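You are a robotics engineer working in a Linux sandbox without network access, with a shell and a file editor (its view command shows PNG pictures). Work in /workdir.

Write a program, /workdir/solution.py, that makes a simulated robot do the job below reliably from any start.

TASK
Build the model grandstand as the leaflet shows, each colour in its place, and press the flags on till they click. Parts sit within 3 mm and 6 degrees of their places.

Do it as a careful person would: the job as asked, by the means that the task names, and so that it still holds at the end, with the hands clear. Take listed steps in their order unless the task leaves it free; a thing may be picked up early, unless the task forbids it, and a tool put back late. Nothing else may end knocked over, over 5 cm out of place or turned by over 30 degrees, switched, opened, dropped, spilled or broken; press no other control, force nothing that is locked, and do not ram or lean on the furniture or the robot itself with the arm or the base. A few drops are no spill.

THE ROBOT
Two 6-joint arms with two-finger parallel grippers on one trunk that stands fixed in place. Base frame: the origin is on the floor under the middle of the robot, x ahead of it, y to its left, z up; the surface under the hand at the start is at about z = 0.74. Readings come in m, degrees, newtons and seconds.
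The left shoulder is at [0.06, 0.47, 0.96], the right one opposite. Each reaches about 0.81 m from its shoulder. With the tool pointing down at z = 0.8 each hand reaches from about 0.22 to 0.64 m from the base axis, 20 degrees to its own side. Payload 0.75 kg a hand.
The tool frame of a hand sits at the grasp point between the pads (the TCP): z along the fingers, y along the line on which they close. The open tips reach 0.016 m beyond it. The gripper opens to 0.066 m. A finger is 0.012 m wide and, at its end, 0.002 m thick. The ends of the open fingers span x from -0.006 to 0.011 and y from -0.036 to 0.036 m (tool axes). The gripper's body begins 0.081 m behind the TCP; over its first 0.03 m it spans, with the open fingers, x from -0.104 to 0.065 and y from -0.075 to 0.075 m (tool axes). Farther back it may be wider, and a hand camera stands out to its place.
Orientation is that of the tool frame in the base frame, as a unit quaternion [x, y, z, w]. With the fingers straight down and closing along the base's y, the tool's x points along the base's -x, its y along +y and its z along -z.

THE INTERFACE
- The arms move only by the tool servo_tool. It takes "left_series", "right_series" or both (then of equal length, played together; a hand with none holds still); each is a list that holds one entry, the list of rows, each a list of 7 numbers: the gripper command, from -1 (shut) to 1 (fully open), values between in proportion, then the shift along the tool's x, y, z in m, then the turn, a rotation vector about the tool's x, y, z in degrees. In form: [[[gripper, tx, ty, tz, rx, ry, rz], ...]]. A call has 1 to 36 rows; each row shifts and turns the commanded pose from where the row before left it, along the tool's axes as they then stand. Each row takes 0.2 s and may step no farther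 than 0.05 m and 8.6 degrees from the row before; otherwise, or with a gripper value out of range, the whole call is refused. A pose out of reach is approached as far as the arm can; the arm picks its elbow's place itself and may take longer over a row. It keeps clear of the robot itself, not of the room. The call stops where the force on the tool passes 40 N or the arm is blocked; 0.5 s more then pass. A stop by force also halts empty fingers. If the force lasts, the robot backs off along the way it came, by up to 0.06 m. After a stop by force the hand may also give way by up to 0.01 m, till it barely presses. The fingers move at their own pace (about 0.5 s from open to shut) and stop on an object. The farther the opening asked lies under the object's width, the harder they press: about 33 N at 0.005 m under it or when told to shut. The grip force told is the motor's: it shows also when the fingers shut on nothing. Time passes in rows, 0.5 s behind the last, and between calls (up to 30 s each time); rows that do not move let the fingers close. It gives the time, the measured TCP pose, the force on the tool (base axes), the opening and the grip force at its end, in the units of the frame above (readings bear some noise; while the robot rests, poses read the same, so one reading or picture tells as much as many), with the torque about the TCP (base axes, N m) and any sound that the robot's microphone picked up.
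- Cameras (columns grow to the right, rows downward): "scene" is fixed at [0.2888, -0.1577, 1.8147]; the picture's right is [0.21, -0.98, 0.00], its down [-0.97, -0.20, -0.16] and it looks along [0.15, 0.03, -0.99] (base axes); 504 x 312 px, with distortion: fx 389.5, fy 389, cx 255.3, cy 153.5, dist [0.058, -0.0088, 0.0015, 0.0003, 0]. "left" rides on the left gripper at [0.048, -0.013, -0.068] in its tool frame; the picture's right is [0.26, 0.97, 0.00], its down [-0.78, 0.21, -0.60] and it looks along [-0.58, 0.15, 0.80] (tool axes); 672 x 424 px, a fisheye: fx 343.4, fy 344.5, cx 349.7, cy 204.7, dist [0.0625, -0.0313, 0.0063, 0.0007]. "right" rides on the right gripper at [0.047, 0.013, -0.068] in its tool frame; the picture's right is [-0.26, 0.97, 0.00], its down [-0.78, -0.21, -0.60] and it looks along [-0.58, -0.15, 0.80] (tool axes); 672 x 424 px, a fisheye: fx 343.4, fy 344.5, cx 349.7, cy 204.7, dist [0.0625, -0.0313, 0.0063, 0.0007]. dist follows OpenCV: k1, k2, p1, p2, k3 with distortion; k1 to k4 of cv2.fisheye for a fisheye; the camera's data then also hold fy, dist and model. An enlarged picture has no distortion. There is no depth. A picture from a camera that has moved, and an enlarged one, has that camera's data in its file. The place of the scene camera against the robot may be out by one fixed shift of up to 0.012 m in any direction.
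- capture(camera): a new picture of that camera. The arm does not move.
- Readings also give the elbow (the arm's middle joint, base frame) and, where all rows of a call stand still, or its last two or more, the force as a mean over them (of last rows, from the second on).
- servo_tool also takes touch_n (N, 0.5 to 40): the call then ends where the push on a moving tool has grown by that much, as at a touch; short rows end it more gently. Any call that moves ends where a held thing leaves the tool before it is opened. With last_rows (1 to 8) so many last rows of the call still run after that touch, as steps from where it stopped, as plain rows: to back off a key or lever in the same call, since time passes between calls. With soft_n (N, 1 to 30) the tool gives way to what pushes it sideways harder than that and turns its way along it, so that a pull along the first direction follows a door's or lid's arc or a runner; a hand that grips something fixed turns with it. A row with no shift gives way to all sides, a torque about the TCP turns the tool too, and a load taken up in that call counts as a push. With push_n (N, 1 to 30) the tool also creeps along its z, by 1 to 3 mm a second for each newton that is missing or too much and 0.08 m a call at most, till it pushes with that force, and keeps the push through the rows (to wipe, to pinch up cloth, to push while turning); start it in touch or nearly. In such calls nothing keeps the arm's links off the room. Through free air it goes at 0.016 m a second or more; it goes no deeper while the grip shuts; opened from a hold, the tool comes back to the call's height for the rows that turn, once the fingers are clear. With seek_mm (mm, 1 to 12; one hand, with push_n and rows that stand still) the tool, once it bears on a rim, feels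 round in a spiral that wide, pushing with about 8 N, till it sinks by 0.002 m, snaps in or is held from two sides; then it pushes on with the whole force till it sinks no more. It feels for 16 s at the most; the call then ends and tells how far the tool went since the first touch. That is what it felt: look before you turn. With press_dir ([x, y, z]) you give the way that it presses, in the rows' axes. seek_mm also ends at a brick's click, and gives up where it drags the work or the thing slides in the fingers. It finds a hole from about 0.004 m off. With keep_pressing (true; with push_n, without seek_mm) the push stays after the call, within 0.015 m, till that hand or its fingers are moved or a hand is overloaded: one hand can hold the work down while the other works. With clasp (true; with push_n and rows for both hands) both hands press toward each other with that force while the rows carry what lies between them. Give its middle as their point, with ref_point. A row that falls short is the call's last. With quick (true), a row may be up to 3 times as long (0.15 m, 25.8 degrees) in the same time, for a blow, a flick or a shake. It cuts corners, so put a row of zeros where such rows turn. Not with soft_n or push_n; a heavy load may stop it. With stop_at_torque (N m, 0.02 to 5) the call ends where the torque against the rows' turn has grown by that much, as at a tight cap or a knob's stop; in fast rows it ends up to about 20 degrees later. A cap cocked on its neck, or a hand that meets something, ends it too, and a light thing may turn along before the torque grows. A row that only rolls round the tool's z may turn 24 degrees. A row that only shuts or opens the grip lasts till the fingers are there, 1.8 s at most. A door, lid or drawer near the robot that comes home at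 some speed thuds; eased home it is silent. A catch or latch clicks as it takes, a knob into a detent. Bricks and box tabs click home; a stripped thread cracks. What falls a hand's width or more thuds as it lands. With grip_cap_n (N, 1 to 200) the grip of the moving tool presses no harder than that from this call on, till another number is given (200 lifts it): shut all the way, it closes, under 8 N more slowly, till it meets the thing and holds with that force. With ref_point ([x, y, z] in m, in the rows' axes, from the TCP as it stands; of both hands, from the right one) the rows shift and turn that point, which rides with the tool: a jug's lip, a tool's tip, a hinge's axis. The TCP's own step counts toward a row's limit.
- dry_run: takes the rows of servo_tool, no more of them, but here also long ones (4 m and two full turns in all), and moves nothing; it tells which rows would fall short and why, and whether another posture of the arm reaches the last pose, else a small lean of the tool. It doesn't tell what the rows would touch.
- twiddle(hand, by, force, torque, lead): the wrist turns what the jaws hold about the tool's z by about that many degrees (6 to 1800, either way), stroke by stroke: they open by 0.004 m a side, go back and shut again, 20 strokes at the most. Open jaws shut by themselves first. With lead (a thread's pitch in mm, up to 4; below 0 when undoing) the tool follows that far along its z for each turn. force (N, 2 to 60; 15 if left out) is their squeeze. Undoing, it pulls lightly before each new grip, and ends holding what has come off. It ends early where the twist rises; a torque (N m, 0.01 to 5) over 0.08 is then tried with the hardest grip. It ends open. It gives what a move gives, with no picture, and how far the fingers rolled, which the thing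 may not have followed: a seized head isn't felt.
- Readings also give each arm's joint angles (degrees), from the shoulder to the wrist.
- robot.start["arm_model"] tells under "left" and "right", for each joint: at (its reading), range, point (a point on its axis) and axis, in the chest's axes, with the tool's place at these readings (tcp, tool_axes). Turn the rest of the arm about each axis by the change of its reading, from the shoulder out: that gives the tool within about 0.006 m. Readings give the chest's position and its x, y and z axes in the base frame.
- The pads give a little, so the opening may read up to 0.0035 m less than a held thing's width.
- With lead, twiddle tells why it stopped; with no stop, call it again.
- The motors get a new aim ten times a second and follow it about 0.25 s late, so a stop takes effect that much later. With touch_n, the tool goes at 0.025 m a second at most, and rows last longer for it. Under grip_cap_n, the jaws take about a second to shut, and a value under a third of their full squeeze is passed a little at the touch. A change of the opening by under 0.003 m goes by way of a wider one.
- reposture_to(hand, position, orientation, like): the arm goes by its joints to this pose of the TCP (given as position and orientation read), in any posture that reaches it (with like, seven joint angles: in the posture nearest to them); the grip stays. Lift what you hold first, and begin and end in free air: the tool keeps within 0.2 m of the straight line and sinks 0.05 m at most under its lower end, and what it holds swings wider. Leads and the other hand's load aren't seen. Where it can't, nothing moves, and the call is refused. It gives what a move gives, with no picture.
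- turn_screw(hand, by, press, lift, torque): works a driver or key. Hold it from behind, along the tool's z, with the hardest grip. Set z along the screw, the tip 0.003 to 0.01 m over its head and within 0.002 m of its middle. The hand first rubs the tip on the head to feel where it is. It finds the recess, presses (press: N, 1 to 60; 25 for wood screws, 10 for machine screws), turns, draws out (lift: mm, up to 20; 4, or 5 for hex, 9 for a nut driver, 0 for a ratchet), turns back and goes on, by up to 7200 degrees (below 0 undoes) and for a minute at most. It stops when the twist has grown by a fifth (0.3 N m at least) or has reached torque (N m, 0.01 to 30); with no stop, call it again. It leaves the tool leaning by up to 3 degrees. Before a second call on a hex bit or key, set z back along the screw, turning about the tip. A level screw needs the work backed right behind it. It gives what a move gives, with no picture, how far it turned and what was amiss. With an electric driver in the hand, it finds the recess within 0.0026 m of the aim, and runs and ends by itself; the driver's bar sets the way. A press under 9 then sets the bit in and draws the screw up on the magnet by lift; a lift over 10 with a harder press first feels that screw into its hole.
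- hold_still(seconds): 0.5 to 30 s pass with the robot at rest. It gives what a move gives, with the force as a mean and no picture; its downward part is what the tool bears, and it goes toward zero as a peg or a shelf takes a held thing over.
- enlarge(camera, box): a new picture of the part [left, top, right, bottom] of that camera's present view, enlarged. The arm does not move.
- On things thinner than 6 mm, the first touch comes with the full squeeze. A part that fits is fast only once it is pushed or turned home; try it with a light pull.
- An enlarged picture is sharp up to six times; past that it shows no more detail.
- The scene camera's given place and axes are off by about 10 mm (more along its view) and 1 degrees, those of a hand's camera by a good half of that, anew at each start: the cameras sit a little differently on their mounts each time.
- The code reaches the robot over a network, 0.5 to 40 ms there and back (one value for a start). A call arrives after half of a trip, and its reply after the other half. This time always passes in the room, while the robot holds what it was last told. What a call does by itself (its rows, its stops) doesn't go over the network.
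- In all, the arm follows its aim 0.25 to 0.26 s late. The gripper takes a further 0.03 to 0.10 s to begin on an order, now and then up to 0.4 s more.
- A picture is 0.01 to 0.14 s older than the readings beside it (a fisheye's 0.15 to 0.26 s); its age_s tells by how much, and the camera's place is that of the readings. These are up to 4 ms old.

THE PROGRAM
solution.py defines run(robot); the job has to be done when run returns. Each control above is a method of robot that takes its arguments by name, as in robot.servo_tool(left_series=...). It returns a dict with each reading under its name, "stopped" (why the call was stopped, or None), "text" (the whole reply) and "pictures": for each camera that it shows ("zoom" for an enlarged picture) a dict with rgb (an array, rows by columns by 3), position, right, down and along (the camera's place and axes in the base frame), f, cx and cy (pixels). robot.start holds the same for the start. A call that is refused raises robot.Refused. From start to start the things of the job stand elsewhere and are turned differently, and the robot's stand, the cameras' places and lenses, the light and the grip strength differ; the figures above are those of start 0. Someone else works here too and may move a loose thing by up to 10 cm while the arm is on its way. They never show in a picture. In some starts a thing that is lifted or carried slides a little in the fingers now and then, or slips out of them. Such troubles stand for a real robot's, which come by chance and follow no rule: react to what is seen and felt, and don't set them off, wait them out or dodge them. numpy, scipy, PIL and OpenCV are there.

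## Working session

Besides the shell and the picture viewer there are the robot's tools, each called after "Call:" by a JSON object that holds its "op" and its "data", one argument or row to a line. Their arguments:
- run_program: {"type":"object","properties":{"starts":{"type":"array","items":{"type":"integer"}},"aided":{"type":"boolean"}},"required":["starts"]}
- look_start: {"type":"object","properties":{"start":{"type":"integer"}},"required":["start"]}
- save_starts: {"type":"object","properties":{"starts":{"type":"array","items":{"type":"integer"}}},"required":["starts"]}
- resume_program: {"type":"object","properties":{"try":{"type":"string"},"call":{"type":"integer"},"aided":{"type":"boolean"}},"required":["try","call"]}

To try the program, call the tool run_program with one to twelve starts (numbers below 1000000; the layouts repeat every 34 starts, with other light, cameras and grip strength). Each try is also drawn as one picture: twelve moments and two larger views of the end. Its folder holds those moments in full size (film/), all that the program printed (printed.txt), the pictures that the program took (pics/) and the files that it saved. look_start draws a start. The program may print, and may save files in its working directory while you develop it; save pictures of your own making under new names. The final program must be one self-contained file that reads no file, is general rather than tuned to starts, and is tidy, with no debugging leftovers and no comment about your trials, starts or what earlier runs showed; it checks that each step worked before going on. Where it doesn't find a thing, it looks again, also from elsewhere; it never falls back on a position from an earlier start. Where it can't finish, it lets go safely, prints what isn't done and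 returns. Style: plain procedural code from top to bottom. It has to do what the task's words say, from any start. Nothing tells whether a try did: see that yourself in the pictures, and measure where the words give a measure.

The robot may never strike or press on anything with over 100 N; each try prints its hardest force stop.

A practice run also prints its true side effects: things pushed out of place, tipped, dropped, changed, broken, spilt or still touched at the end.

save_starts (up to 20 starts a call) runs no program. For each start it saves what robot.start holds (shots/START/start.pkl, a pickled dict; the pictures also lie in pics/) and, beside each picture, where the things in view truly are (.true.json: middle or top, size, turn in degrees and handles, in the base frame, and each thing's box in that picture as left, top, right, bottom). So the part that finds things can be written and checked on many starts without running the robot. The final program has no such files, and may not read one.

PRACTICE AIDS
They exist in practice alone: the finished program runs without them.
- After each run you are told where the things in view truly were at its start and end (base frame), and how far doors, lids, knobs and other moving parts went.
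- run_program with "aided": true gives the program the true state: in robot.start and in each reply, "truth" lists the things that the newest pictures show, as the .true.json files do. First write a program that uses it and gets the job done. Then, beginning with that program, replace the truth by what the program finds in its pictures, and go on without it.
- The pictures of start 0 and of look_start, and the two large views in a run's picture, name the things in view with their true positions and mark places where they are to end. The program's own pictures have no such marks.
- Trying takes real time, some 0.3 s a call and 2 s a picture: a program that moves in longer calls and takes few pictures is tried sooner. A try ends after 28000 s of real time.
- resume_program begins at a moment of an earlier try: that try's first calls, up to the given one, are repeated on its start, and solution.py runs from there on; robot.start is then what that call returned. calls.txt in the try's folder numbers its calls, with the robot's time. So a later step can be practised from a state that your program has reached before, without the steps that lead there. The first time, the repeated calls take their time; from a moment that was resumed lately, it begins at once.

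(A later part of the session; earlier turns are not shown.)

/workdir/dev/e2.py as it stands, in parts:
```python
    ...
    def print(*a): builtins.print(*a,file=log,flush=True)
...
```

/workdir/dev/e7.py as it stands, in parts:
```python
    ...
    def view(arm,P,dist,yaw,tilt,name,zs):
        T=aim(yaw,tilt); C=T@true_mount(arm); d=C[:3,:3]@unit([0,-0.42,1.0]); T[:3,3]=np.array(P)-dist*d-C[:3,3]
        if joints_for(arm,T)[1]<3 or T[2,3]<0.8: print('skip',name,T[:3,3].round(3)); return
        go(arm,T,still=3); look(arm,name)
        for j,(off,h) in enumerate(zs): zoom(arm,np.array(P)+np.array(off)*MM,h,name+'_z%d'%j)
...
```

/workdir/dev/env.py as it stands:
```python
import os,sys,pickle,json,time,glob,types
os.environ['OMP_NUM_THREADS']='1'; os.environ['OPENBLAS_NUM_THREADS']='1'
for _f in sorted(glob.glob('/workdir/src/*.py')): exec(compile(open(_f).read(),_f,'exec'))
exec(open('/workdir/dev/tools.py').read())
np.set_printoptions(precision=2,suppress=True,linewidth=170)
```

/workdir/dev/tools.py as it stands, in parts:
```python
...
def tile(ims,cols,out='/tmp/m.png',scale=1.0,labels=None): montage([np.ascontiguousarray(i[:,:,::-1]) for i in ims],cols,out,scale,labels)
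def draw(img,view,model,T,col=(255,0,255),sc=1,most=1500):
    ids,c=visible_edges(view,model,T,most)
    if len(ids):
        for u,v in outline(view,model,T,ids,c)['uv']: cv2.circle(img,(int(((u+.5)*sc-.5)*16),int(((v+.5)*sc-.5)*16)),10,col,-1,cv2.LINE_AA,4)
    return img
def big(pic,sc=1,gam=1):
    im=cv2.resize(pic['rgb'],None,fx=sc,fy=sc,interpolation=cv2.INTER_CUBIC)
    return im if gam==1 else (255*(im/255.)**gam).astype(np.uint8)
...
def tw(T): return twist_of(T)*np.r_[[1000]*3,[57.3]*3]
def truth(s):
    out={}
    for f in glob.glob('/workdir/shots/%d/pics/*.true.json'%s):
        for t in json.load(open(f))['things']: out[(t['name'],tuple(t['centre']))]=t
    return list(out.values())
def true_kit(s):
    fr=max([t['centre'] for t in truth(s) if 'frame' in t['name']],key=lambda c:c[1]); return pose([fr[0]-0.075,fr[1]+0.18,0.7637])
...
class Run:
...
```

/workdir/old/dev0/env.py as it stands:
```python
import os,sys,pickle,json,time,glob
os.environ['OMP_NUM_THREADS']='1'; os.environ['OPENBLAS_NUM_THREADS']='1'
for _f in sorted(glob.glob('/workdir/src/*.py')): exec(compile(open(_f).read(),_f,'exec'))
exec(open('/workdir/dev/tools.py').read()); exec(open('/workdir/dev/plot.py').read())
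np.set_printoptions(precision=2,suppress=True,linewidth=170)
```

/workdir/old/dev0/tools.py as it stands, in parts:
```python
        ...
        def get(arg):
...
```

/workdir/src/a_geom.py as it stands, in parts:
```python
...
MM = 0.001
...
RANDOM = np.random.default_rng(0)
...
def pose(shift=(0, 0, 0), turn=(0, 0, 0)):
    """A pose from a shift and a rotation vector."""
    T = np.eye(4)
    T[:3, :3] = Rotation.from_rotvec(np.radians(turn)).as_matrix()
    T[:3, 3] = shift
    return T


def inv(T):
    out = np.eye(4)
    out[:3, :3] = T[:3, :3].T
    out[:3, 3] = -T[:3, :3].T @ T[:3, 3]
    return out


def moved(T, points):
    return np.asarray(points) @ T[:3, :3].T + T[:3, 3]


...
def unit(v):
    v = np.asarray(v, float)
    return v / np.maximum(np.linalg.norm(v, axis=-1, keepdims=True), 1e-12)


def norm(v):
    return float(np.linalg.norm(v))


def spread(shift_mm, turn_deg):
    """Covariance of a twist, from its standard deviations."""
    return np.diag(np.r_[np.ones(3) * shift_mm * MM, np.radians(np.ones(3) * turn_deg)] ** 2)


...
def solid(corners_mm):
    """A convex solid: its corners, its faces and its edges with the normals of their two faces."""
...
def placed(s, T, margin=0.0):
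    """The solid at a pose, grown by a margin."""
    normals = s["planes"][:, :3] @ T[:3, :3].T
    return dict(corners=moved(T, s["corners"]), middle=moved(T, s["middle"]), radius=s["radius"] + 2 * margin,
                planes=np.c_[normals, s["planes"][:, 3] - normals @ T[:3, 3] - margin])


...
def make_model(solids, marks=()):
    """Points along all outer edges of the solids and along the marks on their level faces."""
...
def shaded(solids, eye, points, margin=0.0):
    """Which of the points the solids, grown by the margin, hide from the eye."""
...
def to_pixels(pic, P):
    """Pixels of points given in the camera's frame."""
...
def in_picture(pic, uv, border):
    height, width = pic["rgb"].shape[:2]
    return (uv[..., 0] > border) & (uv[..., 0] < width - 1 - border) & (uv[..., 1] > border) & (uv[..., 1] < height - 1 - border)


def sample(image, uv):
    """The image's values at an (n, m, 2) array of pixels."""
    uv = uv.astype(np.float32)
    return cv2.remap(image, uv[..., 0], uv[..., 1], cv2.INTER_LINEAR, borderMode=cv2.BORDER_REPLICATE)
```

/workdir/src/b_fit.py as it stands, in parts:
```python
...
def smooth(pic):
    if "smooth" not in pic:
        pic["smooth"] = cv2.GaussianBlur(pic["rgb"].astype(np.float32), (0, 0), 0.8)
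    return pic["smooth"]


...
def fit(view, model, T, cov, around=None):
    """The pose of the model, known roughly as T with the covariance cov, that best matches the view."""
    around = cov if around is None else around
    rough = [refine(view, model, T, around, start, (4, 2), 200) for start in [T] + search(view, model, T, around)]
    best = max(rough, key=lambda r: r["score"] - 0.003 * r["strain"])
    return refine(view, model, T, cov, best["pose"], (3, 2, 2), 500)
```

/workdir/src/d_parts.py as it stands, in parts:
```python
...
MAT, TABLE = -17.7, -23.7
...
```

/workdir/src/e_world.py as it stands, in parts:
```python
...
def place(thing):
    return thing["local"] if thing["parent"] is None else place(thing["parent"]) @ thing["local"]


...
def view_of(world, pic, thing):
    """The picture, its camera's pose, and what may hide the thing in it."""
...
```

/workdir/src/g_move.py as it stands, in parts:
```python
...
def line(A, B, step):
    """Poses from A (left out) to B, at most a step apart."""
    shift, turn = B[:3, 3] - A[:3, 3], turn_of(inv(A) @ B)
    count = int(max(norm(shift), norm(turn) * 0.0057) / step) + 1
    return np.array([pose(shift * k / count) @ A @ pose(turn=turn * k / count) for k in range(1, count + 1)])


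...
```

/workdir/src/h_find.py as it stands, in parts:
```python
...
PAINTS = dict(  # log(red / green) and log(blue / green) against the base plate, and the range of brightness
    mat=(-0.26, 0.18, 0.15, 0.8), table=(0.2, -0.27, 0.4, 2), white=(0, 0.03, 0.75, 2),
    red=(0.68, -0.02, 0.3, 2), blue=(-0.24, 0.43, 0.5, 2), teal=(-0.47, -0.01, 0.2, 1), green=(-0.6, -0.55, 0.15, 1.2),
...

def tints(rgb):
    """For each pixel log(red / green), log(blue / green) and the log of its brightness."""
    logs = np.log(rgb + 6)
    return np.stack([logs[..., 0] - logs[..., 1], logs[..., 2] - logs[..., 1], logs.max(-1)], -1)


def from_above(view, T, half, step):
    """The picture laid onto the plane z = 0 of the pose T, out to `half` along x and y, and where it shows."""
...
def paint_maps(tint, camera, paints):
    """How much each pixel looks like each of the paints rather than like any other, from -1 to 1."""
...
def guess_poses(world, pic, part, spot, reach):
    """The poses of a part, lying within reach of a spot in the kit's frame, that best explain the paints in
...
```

View /tmp/m.png

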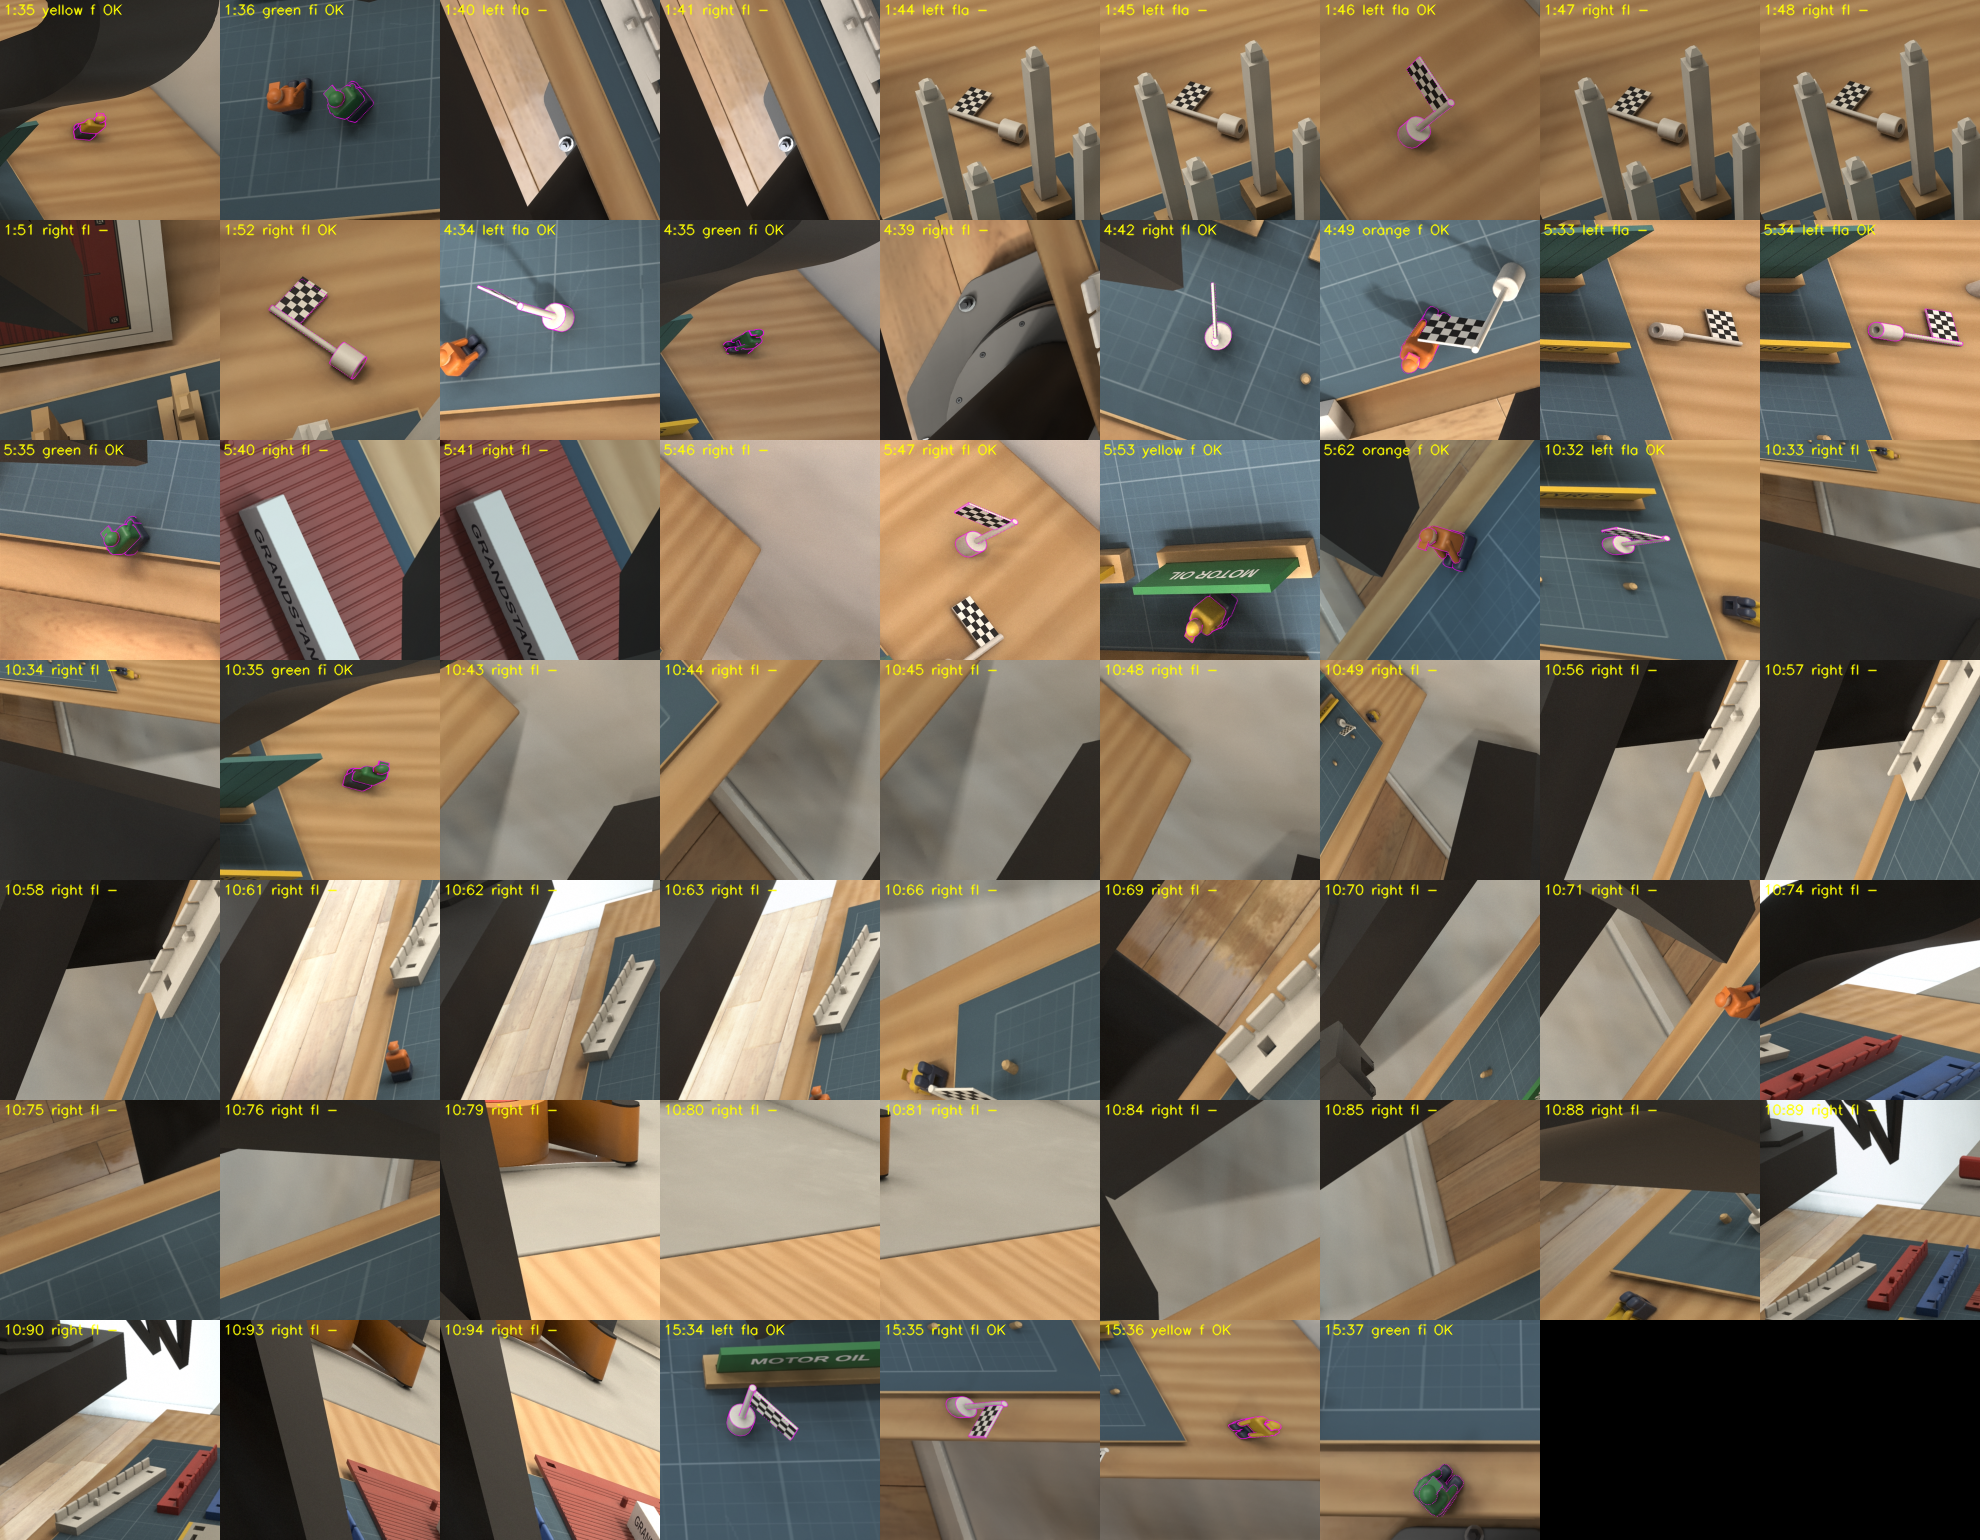

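```bash
cd /workdir && cat > /tmp/a.py <<'E'
exec(open('/workdir/dev/env.py').read())
D={}
for s in (0,1,4,5,7,10,14,15):
    R=Run(15,s); w=R.w; fin={}
    for p in w['parts']:
        if p['known'] and not (p['name'] in('red row','roof') and s in(1,5,14)): fin[p['name']]=p['local']
    for i in list(R.taken)[12:]:
        pic=R.pic(i)
        for p in w['parts']:
            p['known']=p['name'] in fin
            if p['known']: p['local']=fin[p['name']]
        z='whole' if pic.get('model')=='fisheye' else 'zoom'
        tint=tints(smooth(pic))-pic['camera']['white']
        def add(key,P,bl,C):
            uv=to_pixels(pic,moved(inv(C),P)); ok=in_picture(pic,uv,3)&(moved(inv(C),P)[:,2]>0.05)&(np.linalg.norm(P-C[:3,3],axis=1)<0.5)
            ok[ok]=~shaded(bl,C[:3,3],P[ok]+unit(C[:3,3]-P[ok])*0.004,1*MM)
            if ok.sum(): D.setdefault(key,[]).append(sample(tint.astype(np.float32),uv[ok][None])[0][:40])
        for p in w['parts']:
            if not p['known']: continue
            _,C,bl=view_of(w,pic,p); T=place(p)
            for sd,pt in zip(p['shape']['bulk'],p['shape']['paints']):
                P=sd['middle']+(RANDOM.random((12,3))-0.5)*np.ptp(sd['corners'],axis=0)*0.5
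                if np.prod(np.ptp(sd['corners'],axis=0))<4e-7 or ('flag' in p['name'] and sd is not p['shape']['bulk'][0]): continue
                oth=[placed(x,T) for x in p['shape']['bulk'] if x is not sd]
                add((p['name'].split()[-1],p['paint'] if pt=='own' else pt,z),moved(T,P),bl+oth,C)
        _,C,bl=view_of(w,pic,None); K=place(w['kit'])
        add(('bg','mat',z),moved(K,np.c_[RANDOM.uniform(-.18,.12,60),RANDOM.uniform(-.41,.41,60),[-.0177]*60]),bl,C)
        add(('bg','table',z),moved(K,np.c_[RANDOM.uniform(-.2,.2,60),RANDOM.uniform(.44,.58,60)*RANDOM.choice([-1,1],60),[-.0237]*60]),bl,C)
pickle.dump(D,open('/tmp/D.pkl','wb'))
for k in sorted(D):
    v=np.concatenate(D[k]); v[:,2]=np.exp(v[:,2]); print('%-30s'%' '.join(k),'%5d'%len(v),*np.percentile(v,[10,50,90],axis=0).T)
E
python /tmp/a.py
```

```text
bg mat whole                    1237 [-0.25 -0.23 -0.17] [0.12 0.17 0.19] [0.34 0.51 0.68]
bg mat zoom                      256 [-0.25 -0.23  0.48] [0.   0.17 0.19] [0.4  0.58 0.8 ]
bg table whole                   916 [0.16 0.18 0.22] [-0.3  -0.25 -0.2 ] [0.81 0.97 1.16]
bg table zoom                    163 [0.13 0.18 0.21] [-0.3  -0.24 -0.18] [0.9  1.05 1.31]
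board green whole                465 [-0.5  -0.31 -0.16] [-0.36 -0.24 -0.1 ] [0.33 0.46 0.68]
board green zoom                  37 [-0.6  -0.39 -0.06] [-0.39 -0.28 -0.  ] [0.32 0.43 0.84]
board yellow whole               550 [0.15 0.18 0.23] [-1.09 -0.91 -0.7 ] [0.39 0.62 1.11]
board yellow zoom                 40 [0.12 0.16 0.22] [-0.97 -0.66 -0.44] [0.41 0.58 0.81]
figure green whole               177 [-0.59 -0.48 -0.4 ] [-0.43 -0.36 -0.27] [0.35 0.44 0.56]
figure green zoom                 38 [-0.61 -0.55 -0.45] [-0.44 -0.39 -0.27] [0.4  0.52 0.62]
figure navy whole                552 [-0.2  -0.07  0.17] [-0.21  0.14  0.23] [0.22 0.32 0.54]
figure navy zoom                 109 [-0.19 -0.09  0.2 ] [-0.41  0.2   0.27] [0.18 0.36 0.73]
figure orange whole              147 [0.44 0.51 0.56] [-0.62 -0.51 -0.35] [0.53 0.76 0.97]
figure orange zoom                58 [0.47 0.55 0.57] [-0.65 -0.59 -0.4 ] [0.6  0.89 1.05]
figure yellow whole              170 [0.15 0.18 0.21] [-0.96 -0.84 -0.59] [0.43 0.75 0.91]
figure yellow zoom                47 [0.15 0.17 0.19] [-0.96 -0.85 -0.69] [0.49 0.89 1.09]
flag white whole                 594 [-0.03 -0.    0.02] [-0.01  0.01  0.04] [0.56 0.82 1.09]
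flag white zoom                  148 [-0.02 -0.    0.02] [-0.01  0.01  0.02] [0.71 1.06 1.28]
frame wood whole                2862 [0.14 0.2  0.25] [-0.39 -0.3  -0.22] [0.36 0.55 0.82]
frame wood zoom                  267 [0.15 0.19 0.24] [-0.38 -0.29 -0.24] [0.44 0.66 0.96]
post white whole                1527 [-0.02  0.01  0.05] [-0.06 -0.01  0.01] [0.57 0.72 0.94]
post white zoom                  194 [-0.02  0.01  0.03] [-0.05 -0.03  0.  ] [0.53 0.58 0.76]
roof red whole                   136 [0.44 0.54 0.61] [-0.03 -0.01  0.01] [0.56 0.76 0.92]
roof red zoom                     66 [0.42 0.5  0.59] [-0.04 -0.02  0.  ] [0.64 0.82 1.04]
roof white whole                 257 [-0.02  0.    0.1 ] [-0.01  0.02  0.05] [0.54 1.16 1.39]
roof white zoom                  112 [-0.07 -0.02  0.03] [0.02 0.04 0.07] [0.85 1.17 1.61]
row blue whole                   785 [-0.47 -0.32 -0.25] [0.39 0.46 0.57] [0.42 0.65 0.92]
row blue zoom                    409 [-0.4  -0.3  -0.24] [0.4  0.45 0.53] [0.56 0.79 1.04]
row red whole                    456 [0.6  0.75 0.98] [-0.05 -0.    0.05] [0.49 0.74 1.02]
row red zoom                     241 [0.68 0.79 0.86] [-0.05 -0.03  0.01] [0.59 0.98 1.26]
row white whole                  563 [-0.03 -0.01  0.02] [0.   0.02 0.04] [0.67 0.93 1.19]
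row white zoom                   227 [-0.02 -0.01  0.01] [0.   0.02 0.04] [0.78 1.12 1.3 ]
wall teal whole                  406 [-0.44 -0.38 -0.28] [-0.01  0.01  0.04] [0.28 0.38 0.58]
```

```bash
cd /workdir && python - <<'E'
s=open('src/h_find.py').read()
a=s.index('    mat=(-0.26'); b=s.index('def tints')
s=s[:a]+'''    mat=(-0.23, 0.17, 0.25, 0.85), table=(0.18, -0.25, 0.5, 2), white=(0, 0.01, 0.55, 2), navy=(-0.09, 0.19, 0.05, 0.38),
    red=(0.68, -0.02, 0.3, 2), blue=(-0.32, 0.46, 0.4, 2), teal=(-0.39, 0.01, 0.2, 0.8), green=(-0.5, -0.37, 0.2, 1),
    yellow=(0.18, -0.82, 0.25, 2), orange=(0.52, -0.53, 0.3, 2), wood=(0.2, -0.31, 0.3, 1))


'''+s[b:]
open('src/h_find.py','w').write(s)
E
cat > /tmp/a.py <<'E'
exec(open('/workdir/dev/env.py').read())
res=[]
for s in map(int,sys.argv[1:]):
    R=Run(15,s); w=R.w
    T=[(t['name'][:6],np.round((np.array(t['centre'])-true_kit(s)[:3,3])*1000)) for t in truth(s)]
    fin={p['name']:moved(p['local'],p['shape']['middle'])*1000 for p in w['parts'] if p['known']}
    if s in (1,5,14): fin['red row']=[t[1] for t in T if t[0]=='seat r'][0]; fin['roof']=np.array([58,280,-5])
    figs=[t[1] for t in T if t[0]=='specta']
    for i in [i for i in list(R.taken)[12:] if 'zoom' not in glob.glob('runs/015_start%d/pics/%03d*png'%(s,R.file[i]))[0]][:5]:
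        pic=R.pic(i); kit=place(w['kit']); step=2*MM; out=[]
        for part in w['parts'][3:9]+w['parts'][16:18]: part['known']=False
        w['parts'][18]['known']=False
        for part in w['parts'][3:9]+w['parts'][16:18]:
            radius=part['shape']['radius']
            tint, shows, points = from_above(view_of(w, pic, part), kit @ pose((0, 0, (MAT + 8) * MM)), (0.228, 0.59), step)
            paint = paint_maps(tint, pic["camera"], [part["paint"]])[..., 0].clip(0) * shows
            peaks = cv2.GaussianBlur(paint, (0, 0), 0.2 * radius / step) - cv2.GaussianBlur(paint, (0, 0), 0.6 * radius / step)
            for _ in range(3):
                spot = points.reshape(-1, 3)[peaks.argmax()]; pk=peaks.max()
                if pk<0.04: break
                peaks[np.linalg.norm(points - spot, axis=-1) < radius] = 0
                share, G = guess_poses(w, pic, part, moved(inv(kit), spot), 0.7 * radius)[0][0]
                m=moved(inv(kit)@G,part['shape']['middle'])*1000
                c=figs if 'fig' in part['name'] else [v for k,v in fin.items() if 'flag' in k] if 'flag' in part['name'] else [fin[part['name']]]
                res.append((part['name'],min(norm(m-x) for x in c)<25,round(pk,2),round(share,2),s,i,*m.round()[:2]))
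pickle.dump(res,open('/tmp/res%s.pkl'%sys.argv[1],'wb'))
E
python /tmp/a.py 0 1 4 5 & python /tmp/a.py 7 10 14 15; wait; python - <<'E'
import pickle
r=pickle.load(open('/tmp/res0.pkl','rb'))+pickle.load(open('/tmp/res7.pkl','rb'))
for n in sorted({x[0] for x in r}):
    print(n,'\n  T',' '.join('%d/%d'%(x[3]*100,x[2]*100) for x in sorted([x for x in r if x[0]==n and x[1]],key=lambda x:x[3])),'\n  F',' '.join('%d/%d(%d:%d %d,%d)'%(x[3]*100,x[2]*100,*x[4:]) for x in sorted([x for x in r if x[0]==n and not x[1]],key=lambda x:-x[3])[:9]))
E
```

```text
blue row 
  T 10/16 15/23 16/30 17/31 33/41 71/42 77/31 78/22 79/35 81/30 85/32 87/34 93/33 94/31 98/33 99/32 100/33 104/34 104/35 105/35 108/36 109/35 113/36 
  F 13/29(14:27 -100,270) 12/24(7:27 -118,143) 11/24(5:27 -71,128) 10/21(1:27 -58,140)
green figure 
  T 9/15 20/63 21/46 23/42 24/63 25/62 26/64 28/58 30/14 31/62 31/62 32/62 32/64 34/8 36/62 37/64 42/64 
  F 45/64(4:44 3,-505) 39/61(4:30 3,-501) 33/63(4:41 2,-501) 9/37(1:27 -68,-314) 8/16(0:27 -64,-234) 8/9(0:30 -80,-243) 8/15(1:27 -65,-304) 8/8(4:27 0,-501) 7/15(0:27 -64,-232)
left flag 
  T 10/32 16/36 21/36 22/34 28/37 28/37 28/48 28/48 30/37 30/47 30/43 31/35 32/44 46/52 46/54 61/49 69/52 
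  F 79/56(10:37 -156,269) 76/43(4:30 -200,261) 70/58(15:46 169,-231) 69/52(5:45 -212,-551) 69/54(7:30 -168,228) 69/50(7:30 191,-242) 69/52(10:47 -221,-553) 69/48(15:44 225,-251) 67/55(1:30 -161,195)
orange figure 
  T -10/44 17/34 17/48 17/48 24/63 36/65 40/46 45/56 48/65 52/56 
  F 34/62(15:46 6,-320) 23/33(5:43 -233,-238) 20/8(15:44 -235,-187) 15/8(5:43 -76,-353) 13/4(4:41 -26,-335) 12/7(4:37 -230,282) 11/10(0:27 -33,-342) 11/6(0:30 -83,-213) 11/4(1:38 -230,240)
red row 
  T 36/33 59/35 68/23 77/31 86/30 88/38 89/33 90/42 91/30 94/32 94/30 97/38 98/43 
  F 103/52(0:37 13,298) 103/51(5:37 15,297) 103/52(14:39 11,297) 102/50(4:37 11,300) 102/52(7:40 8,300) 97/52(14:39 10,263) 97/34(14:39 9,299) 89/52(4:37 12,261) 89/52(7:40 8,267)
roof 
  T 16/30 21/21 37/62 47/62 47/54 49/6 50/62 50/61 52/61 52/62 52/7 56/61 61/57 82/46 83/52 84/55 85/51 86/55 86/54 86/52 87/50 90/54 90/52 91/54 92/51 97/51 98/52 
  F 20/50(5:30 -5,221) 17/44(1:30 231,-164) 14/26(0:30 -52,264) 14/10(0:30 -52,265) 9/17(5:37 -11,151) 8/30(14:30 -3,225) 5/12(15:30 210,-156) 5/24(15:44 156,-167) 4/14(7:30 204,-159)
white row 
  T 30/34 37/35 53/30 56/23 61/16 62/29 67/34 68/32 68/35 70/31 71/33 71/35 72/33 74/33 74/28 75/19 78/32 78/35 80/32 81/30 83/32 85/32 96/32 
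  F 90/18(10:42 -240,-491) 83/18(14:43 -240,-491) 82/18(10:42 -240,-491) 69/11(0:41 -243,-497) 68/12(0:41 -300,-569) 65/32(1:50 255,-277) 62/18(14:43 -300,-518) 62/30(15:44 300,-241) 61/17(15:30 -243,-391)
yellow figure 
  T 8/54 11/57 17/19 21/4 22/40 26/64 28/60 28/61 28/55 28/61 36/64 36/63 37/63 39/58 42/65 46/39 47/61 60/52 61/56 
  F 39/5(5:43 -232,-202) 28/24(5:27 -50,-262) 18/13(0:30 -64,-350) 15/14(0:30 -74,-359) 10/7(1:43 -86,-351) 10/5(1:43 -86,-368) 7/5(1:30 -236,-82) 6/7(10:30 -84,-371) 6/6(10:30 -232,-114)
```

```bash
cd /workdir && cat > /tmp/a.py <<'E'
exec(open('/workdir/dev/env.py').read())
ims=[]
for s in (0,1,4,5,7,10,14,15):
    R=Run(15,s); w=R.w
    for i in [list(R.taken)[k] for k in (6,11)]:
        pic=R.pic(i); im=pic['rgb'].copy(); view=view_of(w,pic,None)
        m=make_model([w['room'][2],w['room'][0]]); draw(im,(view[0],view[1],[]),m,place(w['kit']),most=3000)
        ims.append(im[::-1,::-1])
tile(ims,4,scale=0.72)
E
python /tmp/a.py
```

```text
(no output)
```

View /tmp/m.png

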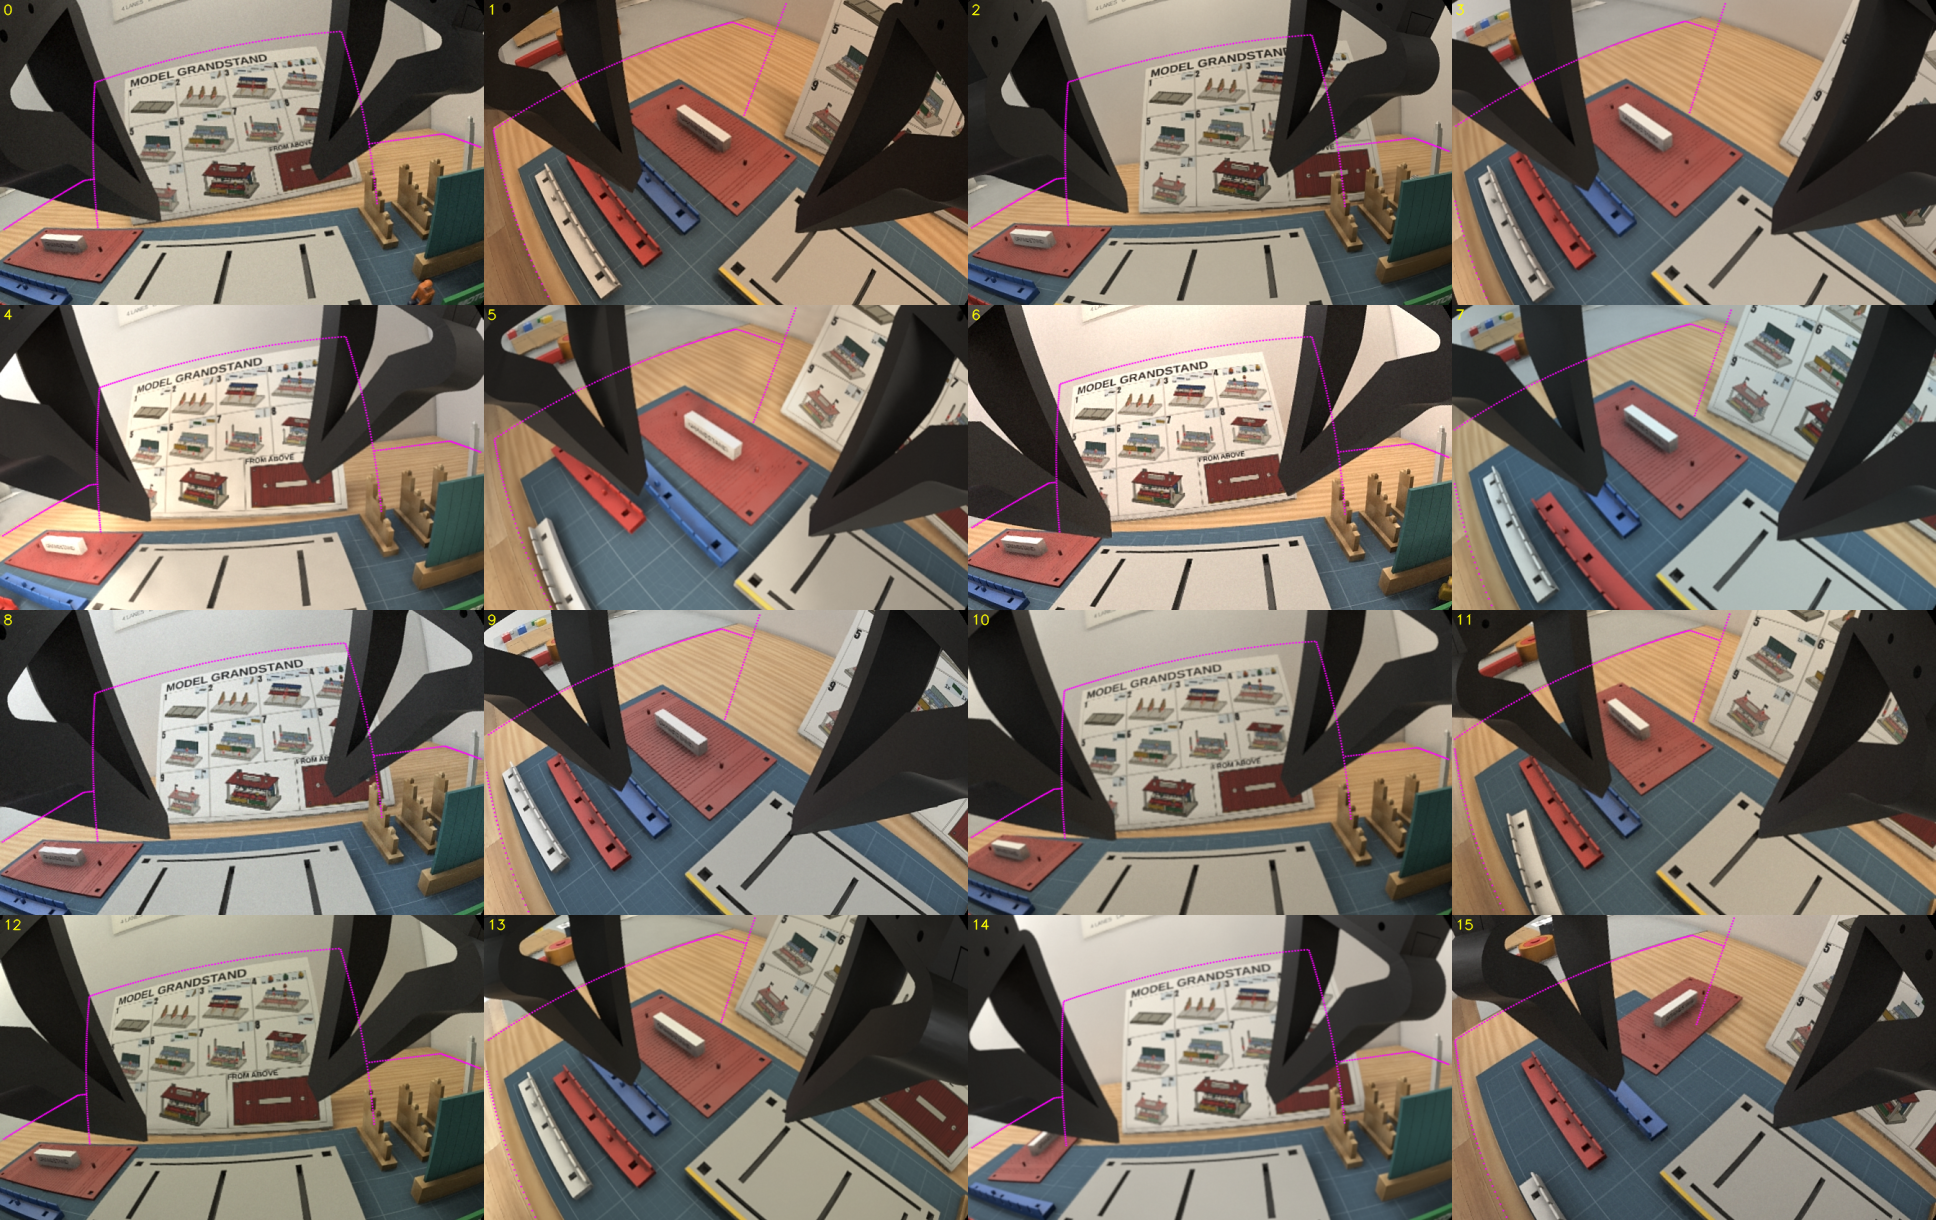

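```bash
cd /workdir && cat > /tmp/a.py <<'E'
exec(open('/workdir/dev/env.py').read())
def sheet(W,H,lean):
    T=pose(turn=(0,lean,0)); return make_model([solid(moved(T,list(itertools.product((0,3),(-W/2,W/2),(0,H)))))])
ims=[]
for s in (0,1,7,14):
    R=Run(15,s); w=R.w; pic=R.pic(list(R.taken)[6]); w['room']=w['room'][:2]; view=view_of(w,pic,None); K=place(w['kit'])
    best=[]
    for W,H in ((380,270),(400,280),(420,297)):
      for lean in (15,25):
        m=sheet(W,H,lean)
        for y in (-50,-20,10):
            r=fit(view,m,K@pose((0.16,y*MM,TABLE*MM+0.002)),spread((15,15,2),(0.1,4,3))); best.append((r['score'],W,H,lean,r['pose'],m))
    best.sort(key=lambda b:-b[0])
    for b in best[:3]: print(s,np.round(b[0],2),b[1:4],tw(inv(K)@b[4]))
    ims.append(draw(big(pic,1.4),view,best[0][5],best[0][4],sc=1.4)[::-1,::-1])
tile(ims,2)
E
python /tmp/a.py
```

```text
0 0.82 (420, 297, 15) [176.06  -1.08 -26.87  -0.01  12.48   6.05]
0 0.8 (400, 280, 15) [191.     2.73 -24.59   0.07   7.32   6.8 ]
0 0.76 (420, 297, 25) [186.61  -9.41 -21.57  -0.14   3.73   9.74]
1 0.74 (420, 297, 15) [162.57 -72.73 -22.2    0.03  15.07  -5.98]
1 0.73 (420, 297, 25) [165.   -73.63 -19.37  -0.05   4.66  -5.59]
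1 0.72 (400, 280, 25) [172.41 -60.87 -22.53   0.09   4.87  -5.2 ]
7 0.82 (420, 297, 25) [186.96 -39.72 -20.39   0.16   3.82  -3.87]
7 0.82 (420, 297, 25) [186.91 -39.63 -20.36   0.16   3.83  -3.89]
7 0.75 (400, 280, 25) [179.58 -45.39 -17.08   0.09   0.54  -3.57]
14 0.81 (420, 297, 15) [180.87  57.68 -25.6    0.02  11.13  -4.33]
14 0.81 (420, 297, 25) [170.28  61.47 -22.14  -0.09   2.84  -5.31]
14 0.74 (380, 270, 15) [168.61  46.45 -22.16  -0.03   4.41  -5.17]
```

View /tmp/m.png

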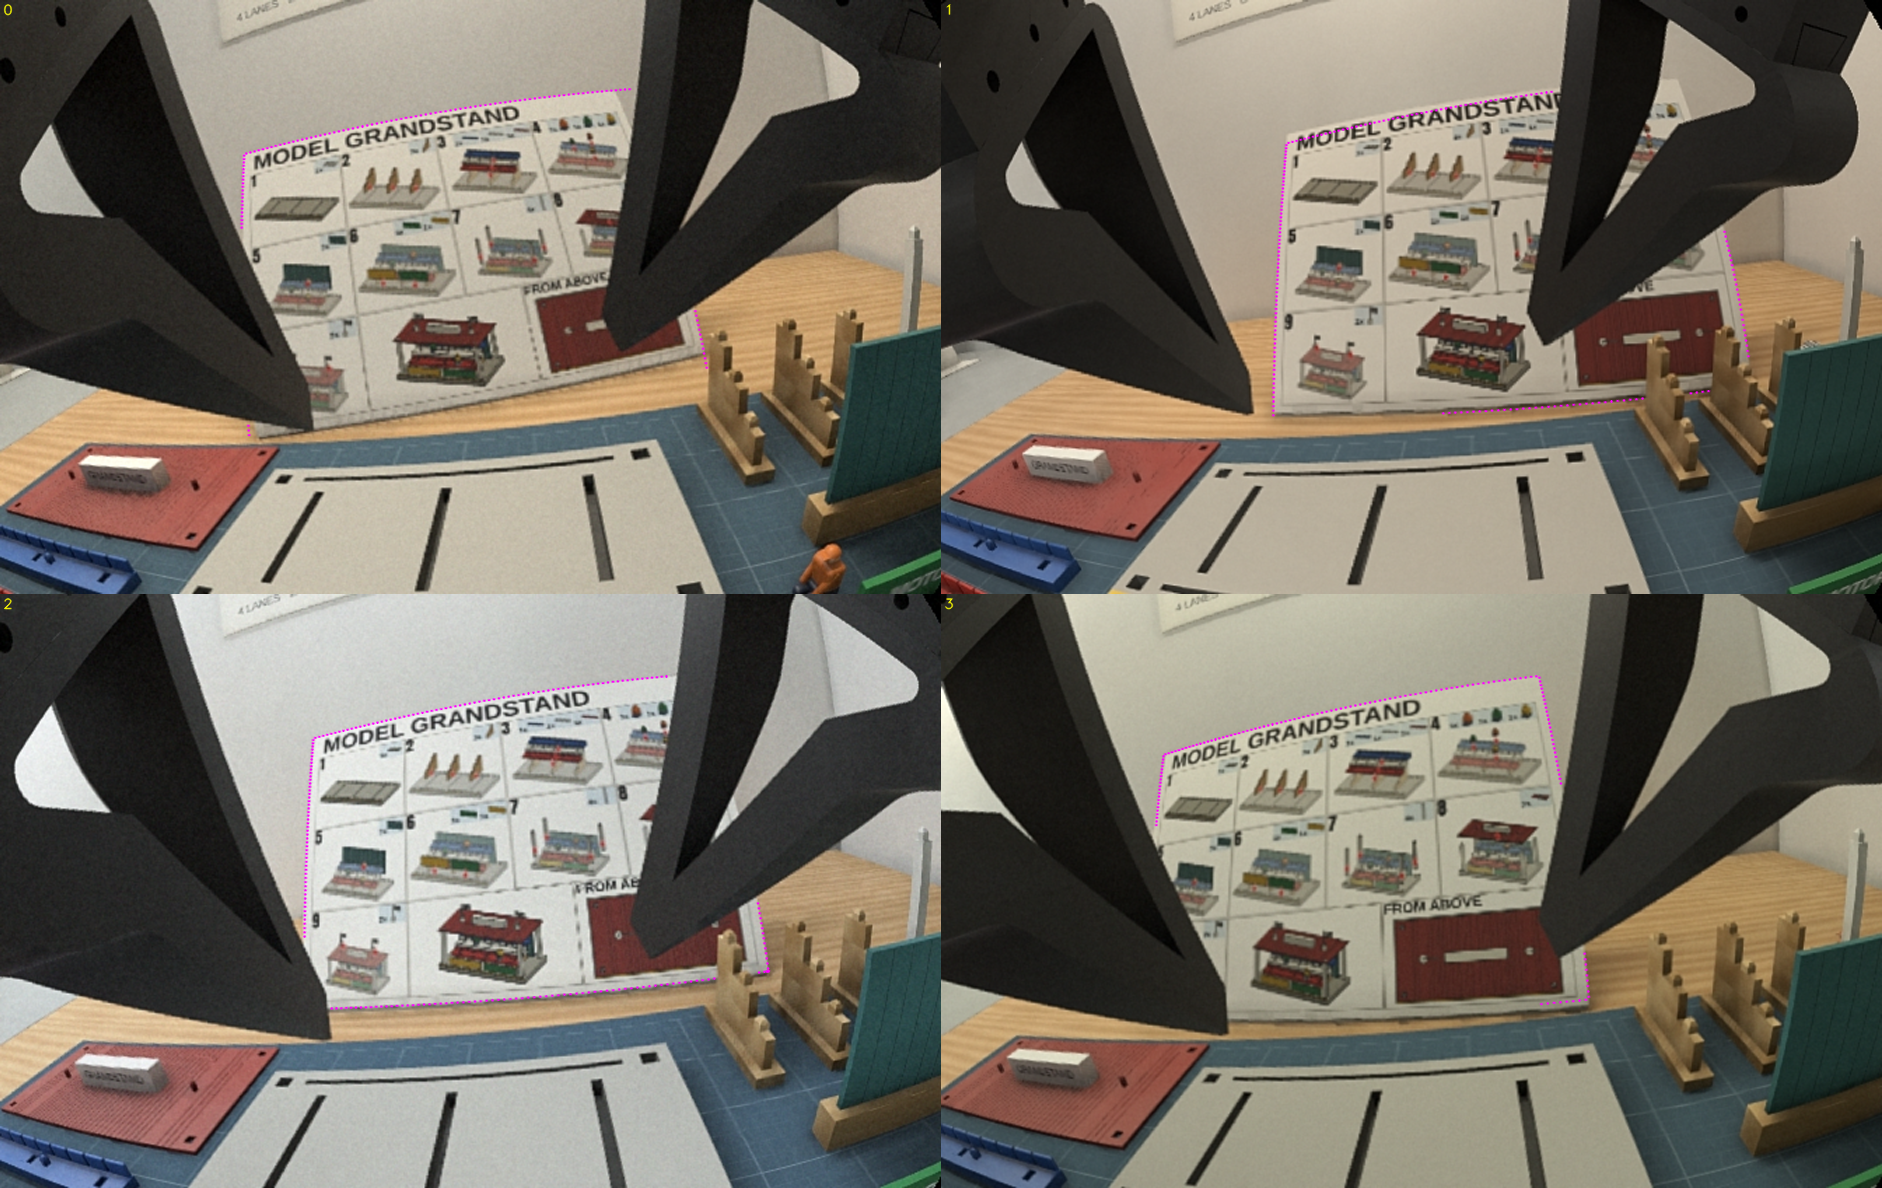

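```bash
cd /workdir && cat > /tmp/a.py <<'E'
exec(open('/workdir/dev/env.py').read())
def sheet(W,H,lean):
    T=pose(turn=(0,lean,0)); return make_model([solid(moved(T,list(itertools.product((0,3),(-W/2,W/2),(0,H)))))])
ims=[]
for s,g in ((7,(187,-40,-20,0,3.8,-3.9)),(14,(175,60,-22,0,3,-5))):
    R=Run(15,s); w=R.w; pic=R.pic(list(R.taken)[6]); w['room']=w['room'][:2]; view=view_of(w,pic,None); K=place(w['kit'])
    m=sheet(420,297,25); r=fit(view,m,K@pose(np.array(g[:3])*MM,g[3:]),spread((3,3,2),(0.1,1,1))); print(tw(inv(K)@r['pose']))
    T=r['pose']@pose(turn=(0,25,0))
    y,z=np.meshgrid(np.arange(240,-240,-0.5),np.arange(320,-30,-0.5)); P=moved(T,np.stack([0*y,y,z],-1)*MM)
    im=sample(pic['rgb'],to_pixels(pic,moved(inv(view[1]),P)))
    for yy in range(-200,201,50): cv2.putText(im,str(yy),(int((240-yy)*2)-10,695),0,0.45,(0,0,255)); cv2.line(im,(int((240-yy)*2),660),(int((240-yy)*2),680),(0,0,255))
    for zz in range(0,301,25): cv2.putText(im,str(zz),(0,int((320-zz)*2)+4),0,0.45,(0,0,255)); cv2.line(im,(30,int((320-zz)*2)),(50,int((320-zz)*2)),(0,0,255))
    ims.append(im)
tile(ims,2)
E
python /tmp/a.py
```

```text
[186.59 -39.48 -20.13   0.16   3.93  -3.93]
[172.25  61.63 -23.2   -0.12   2.4   -5.33]
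```

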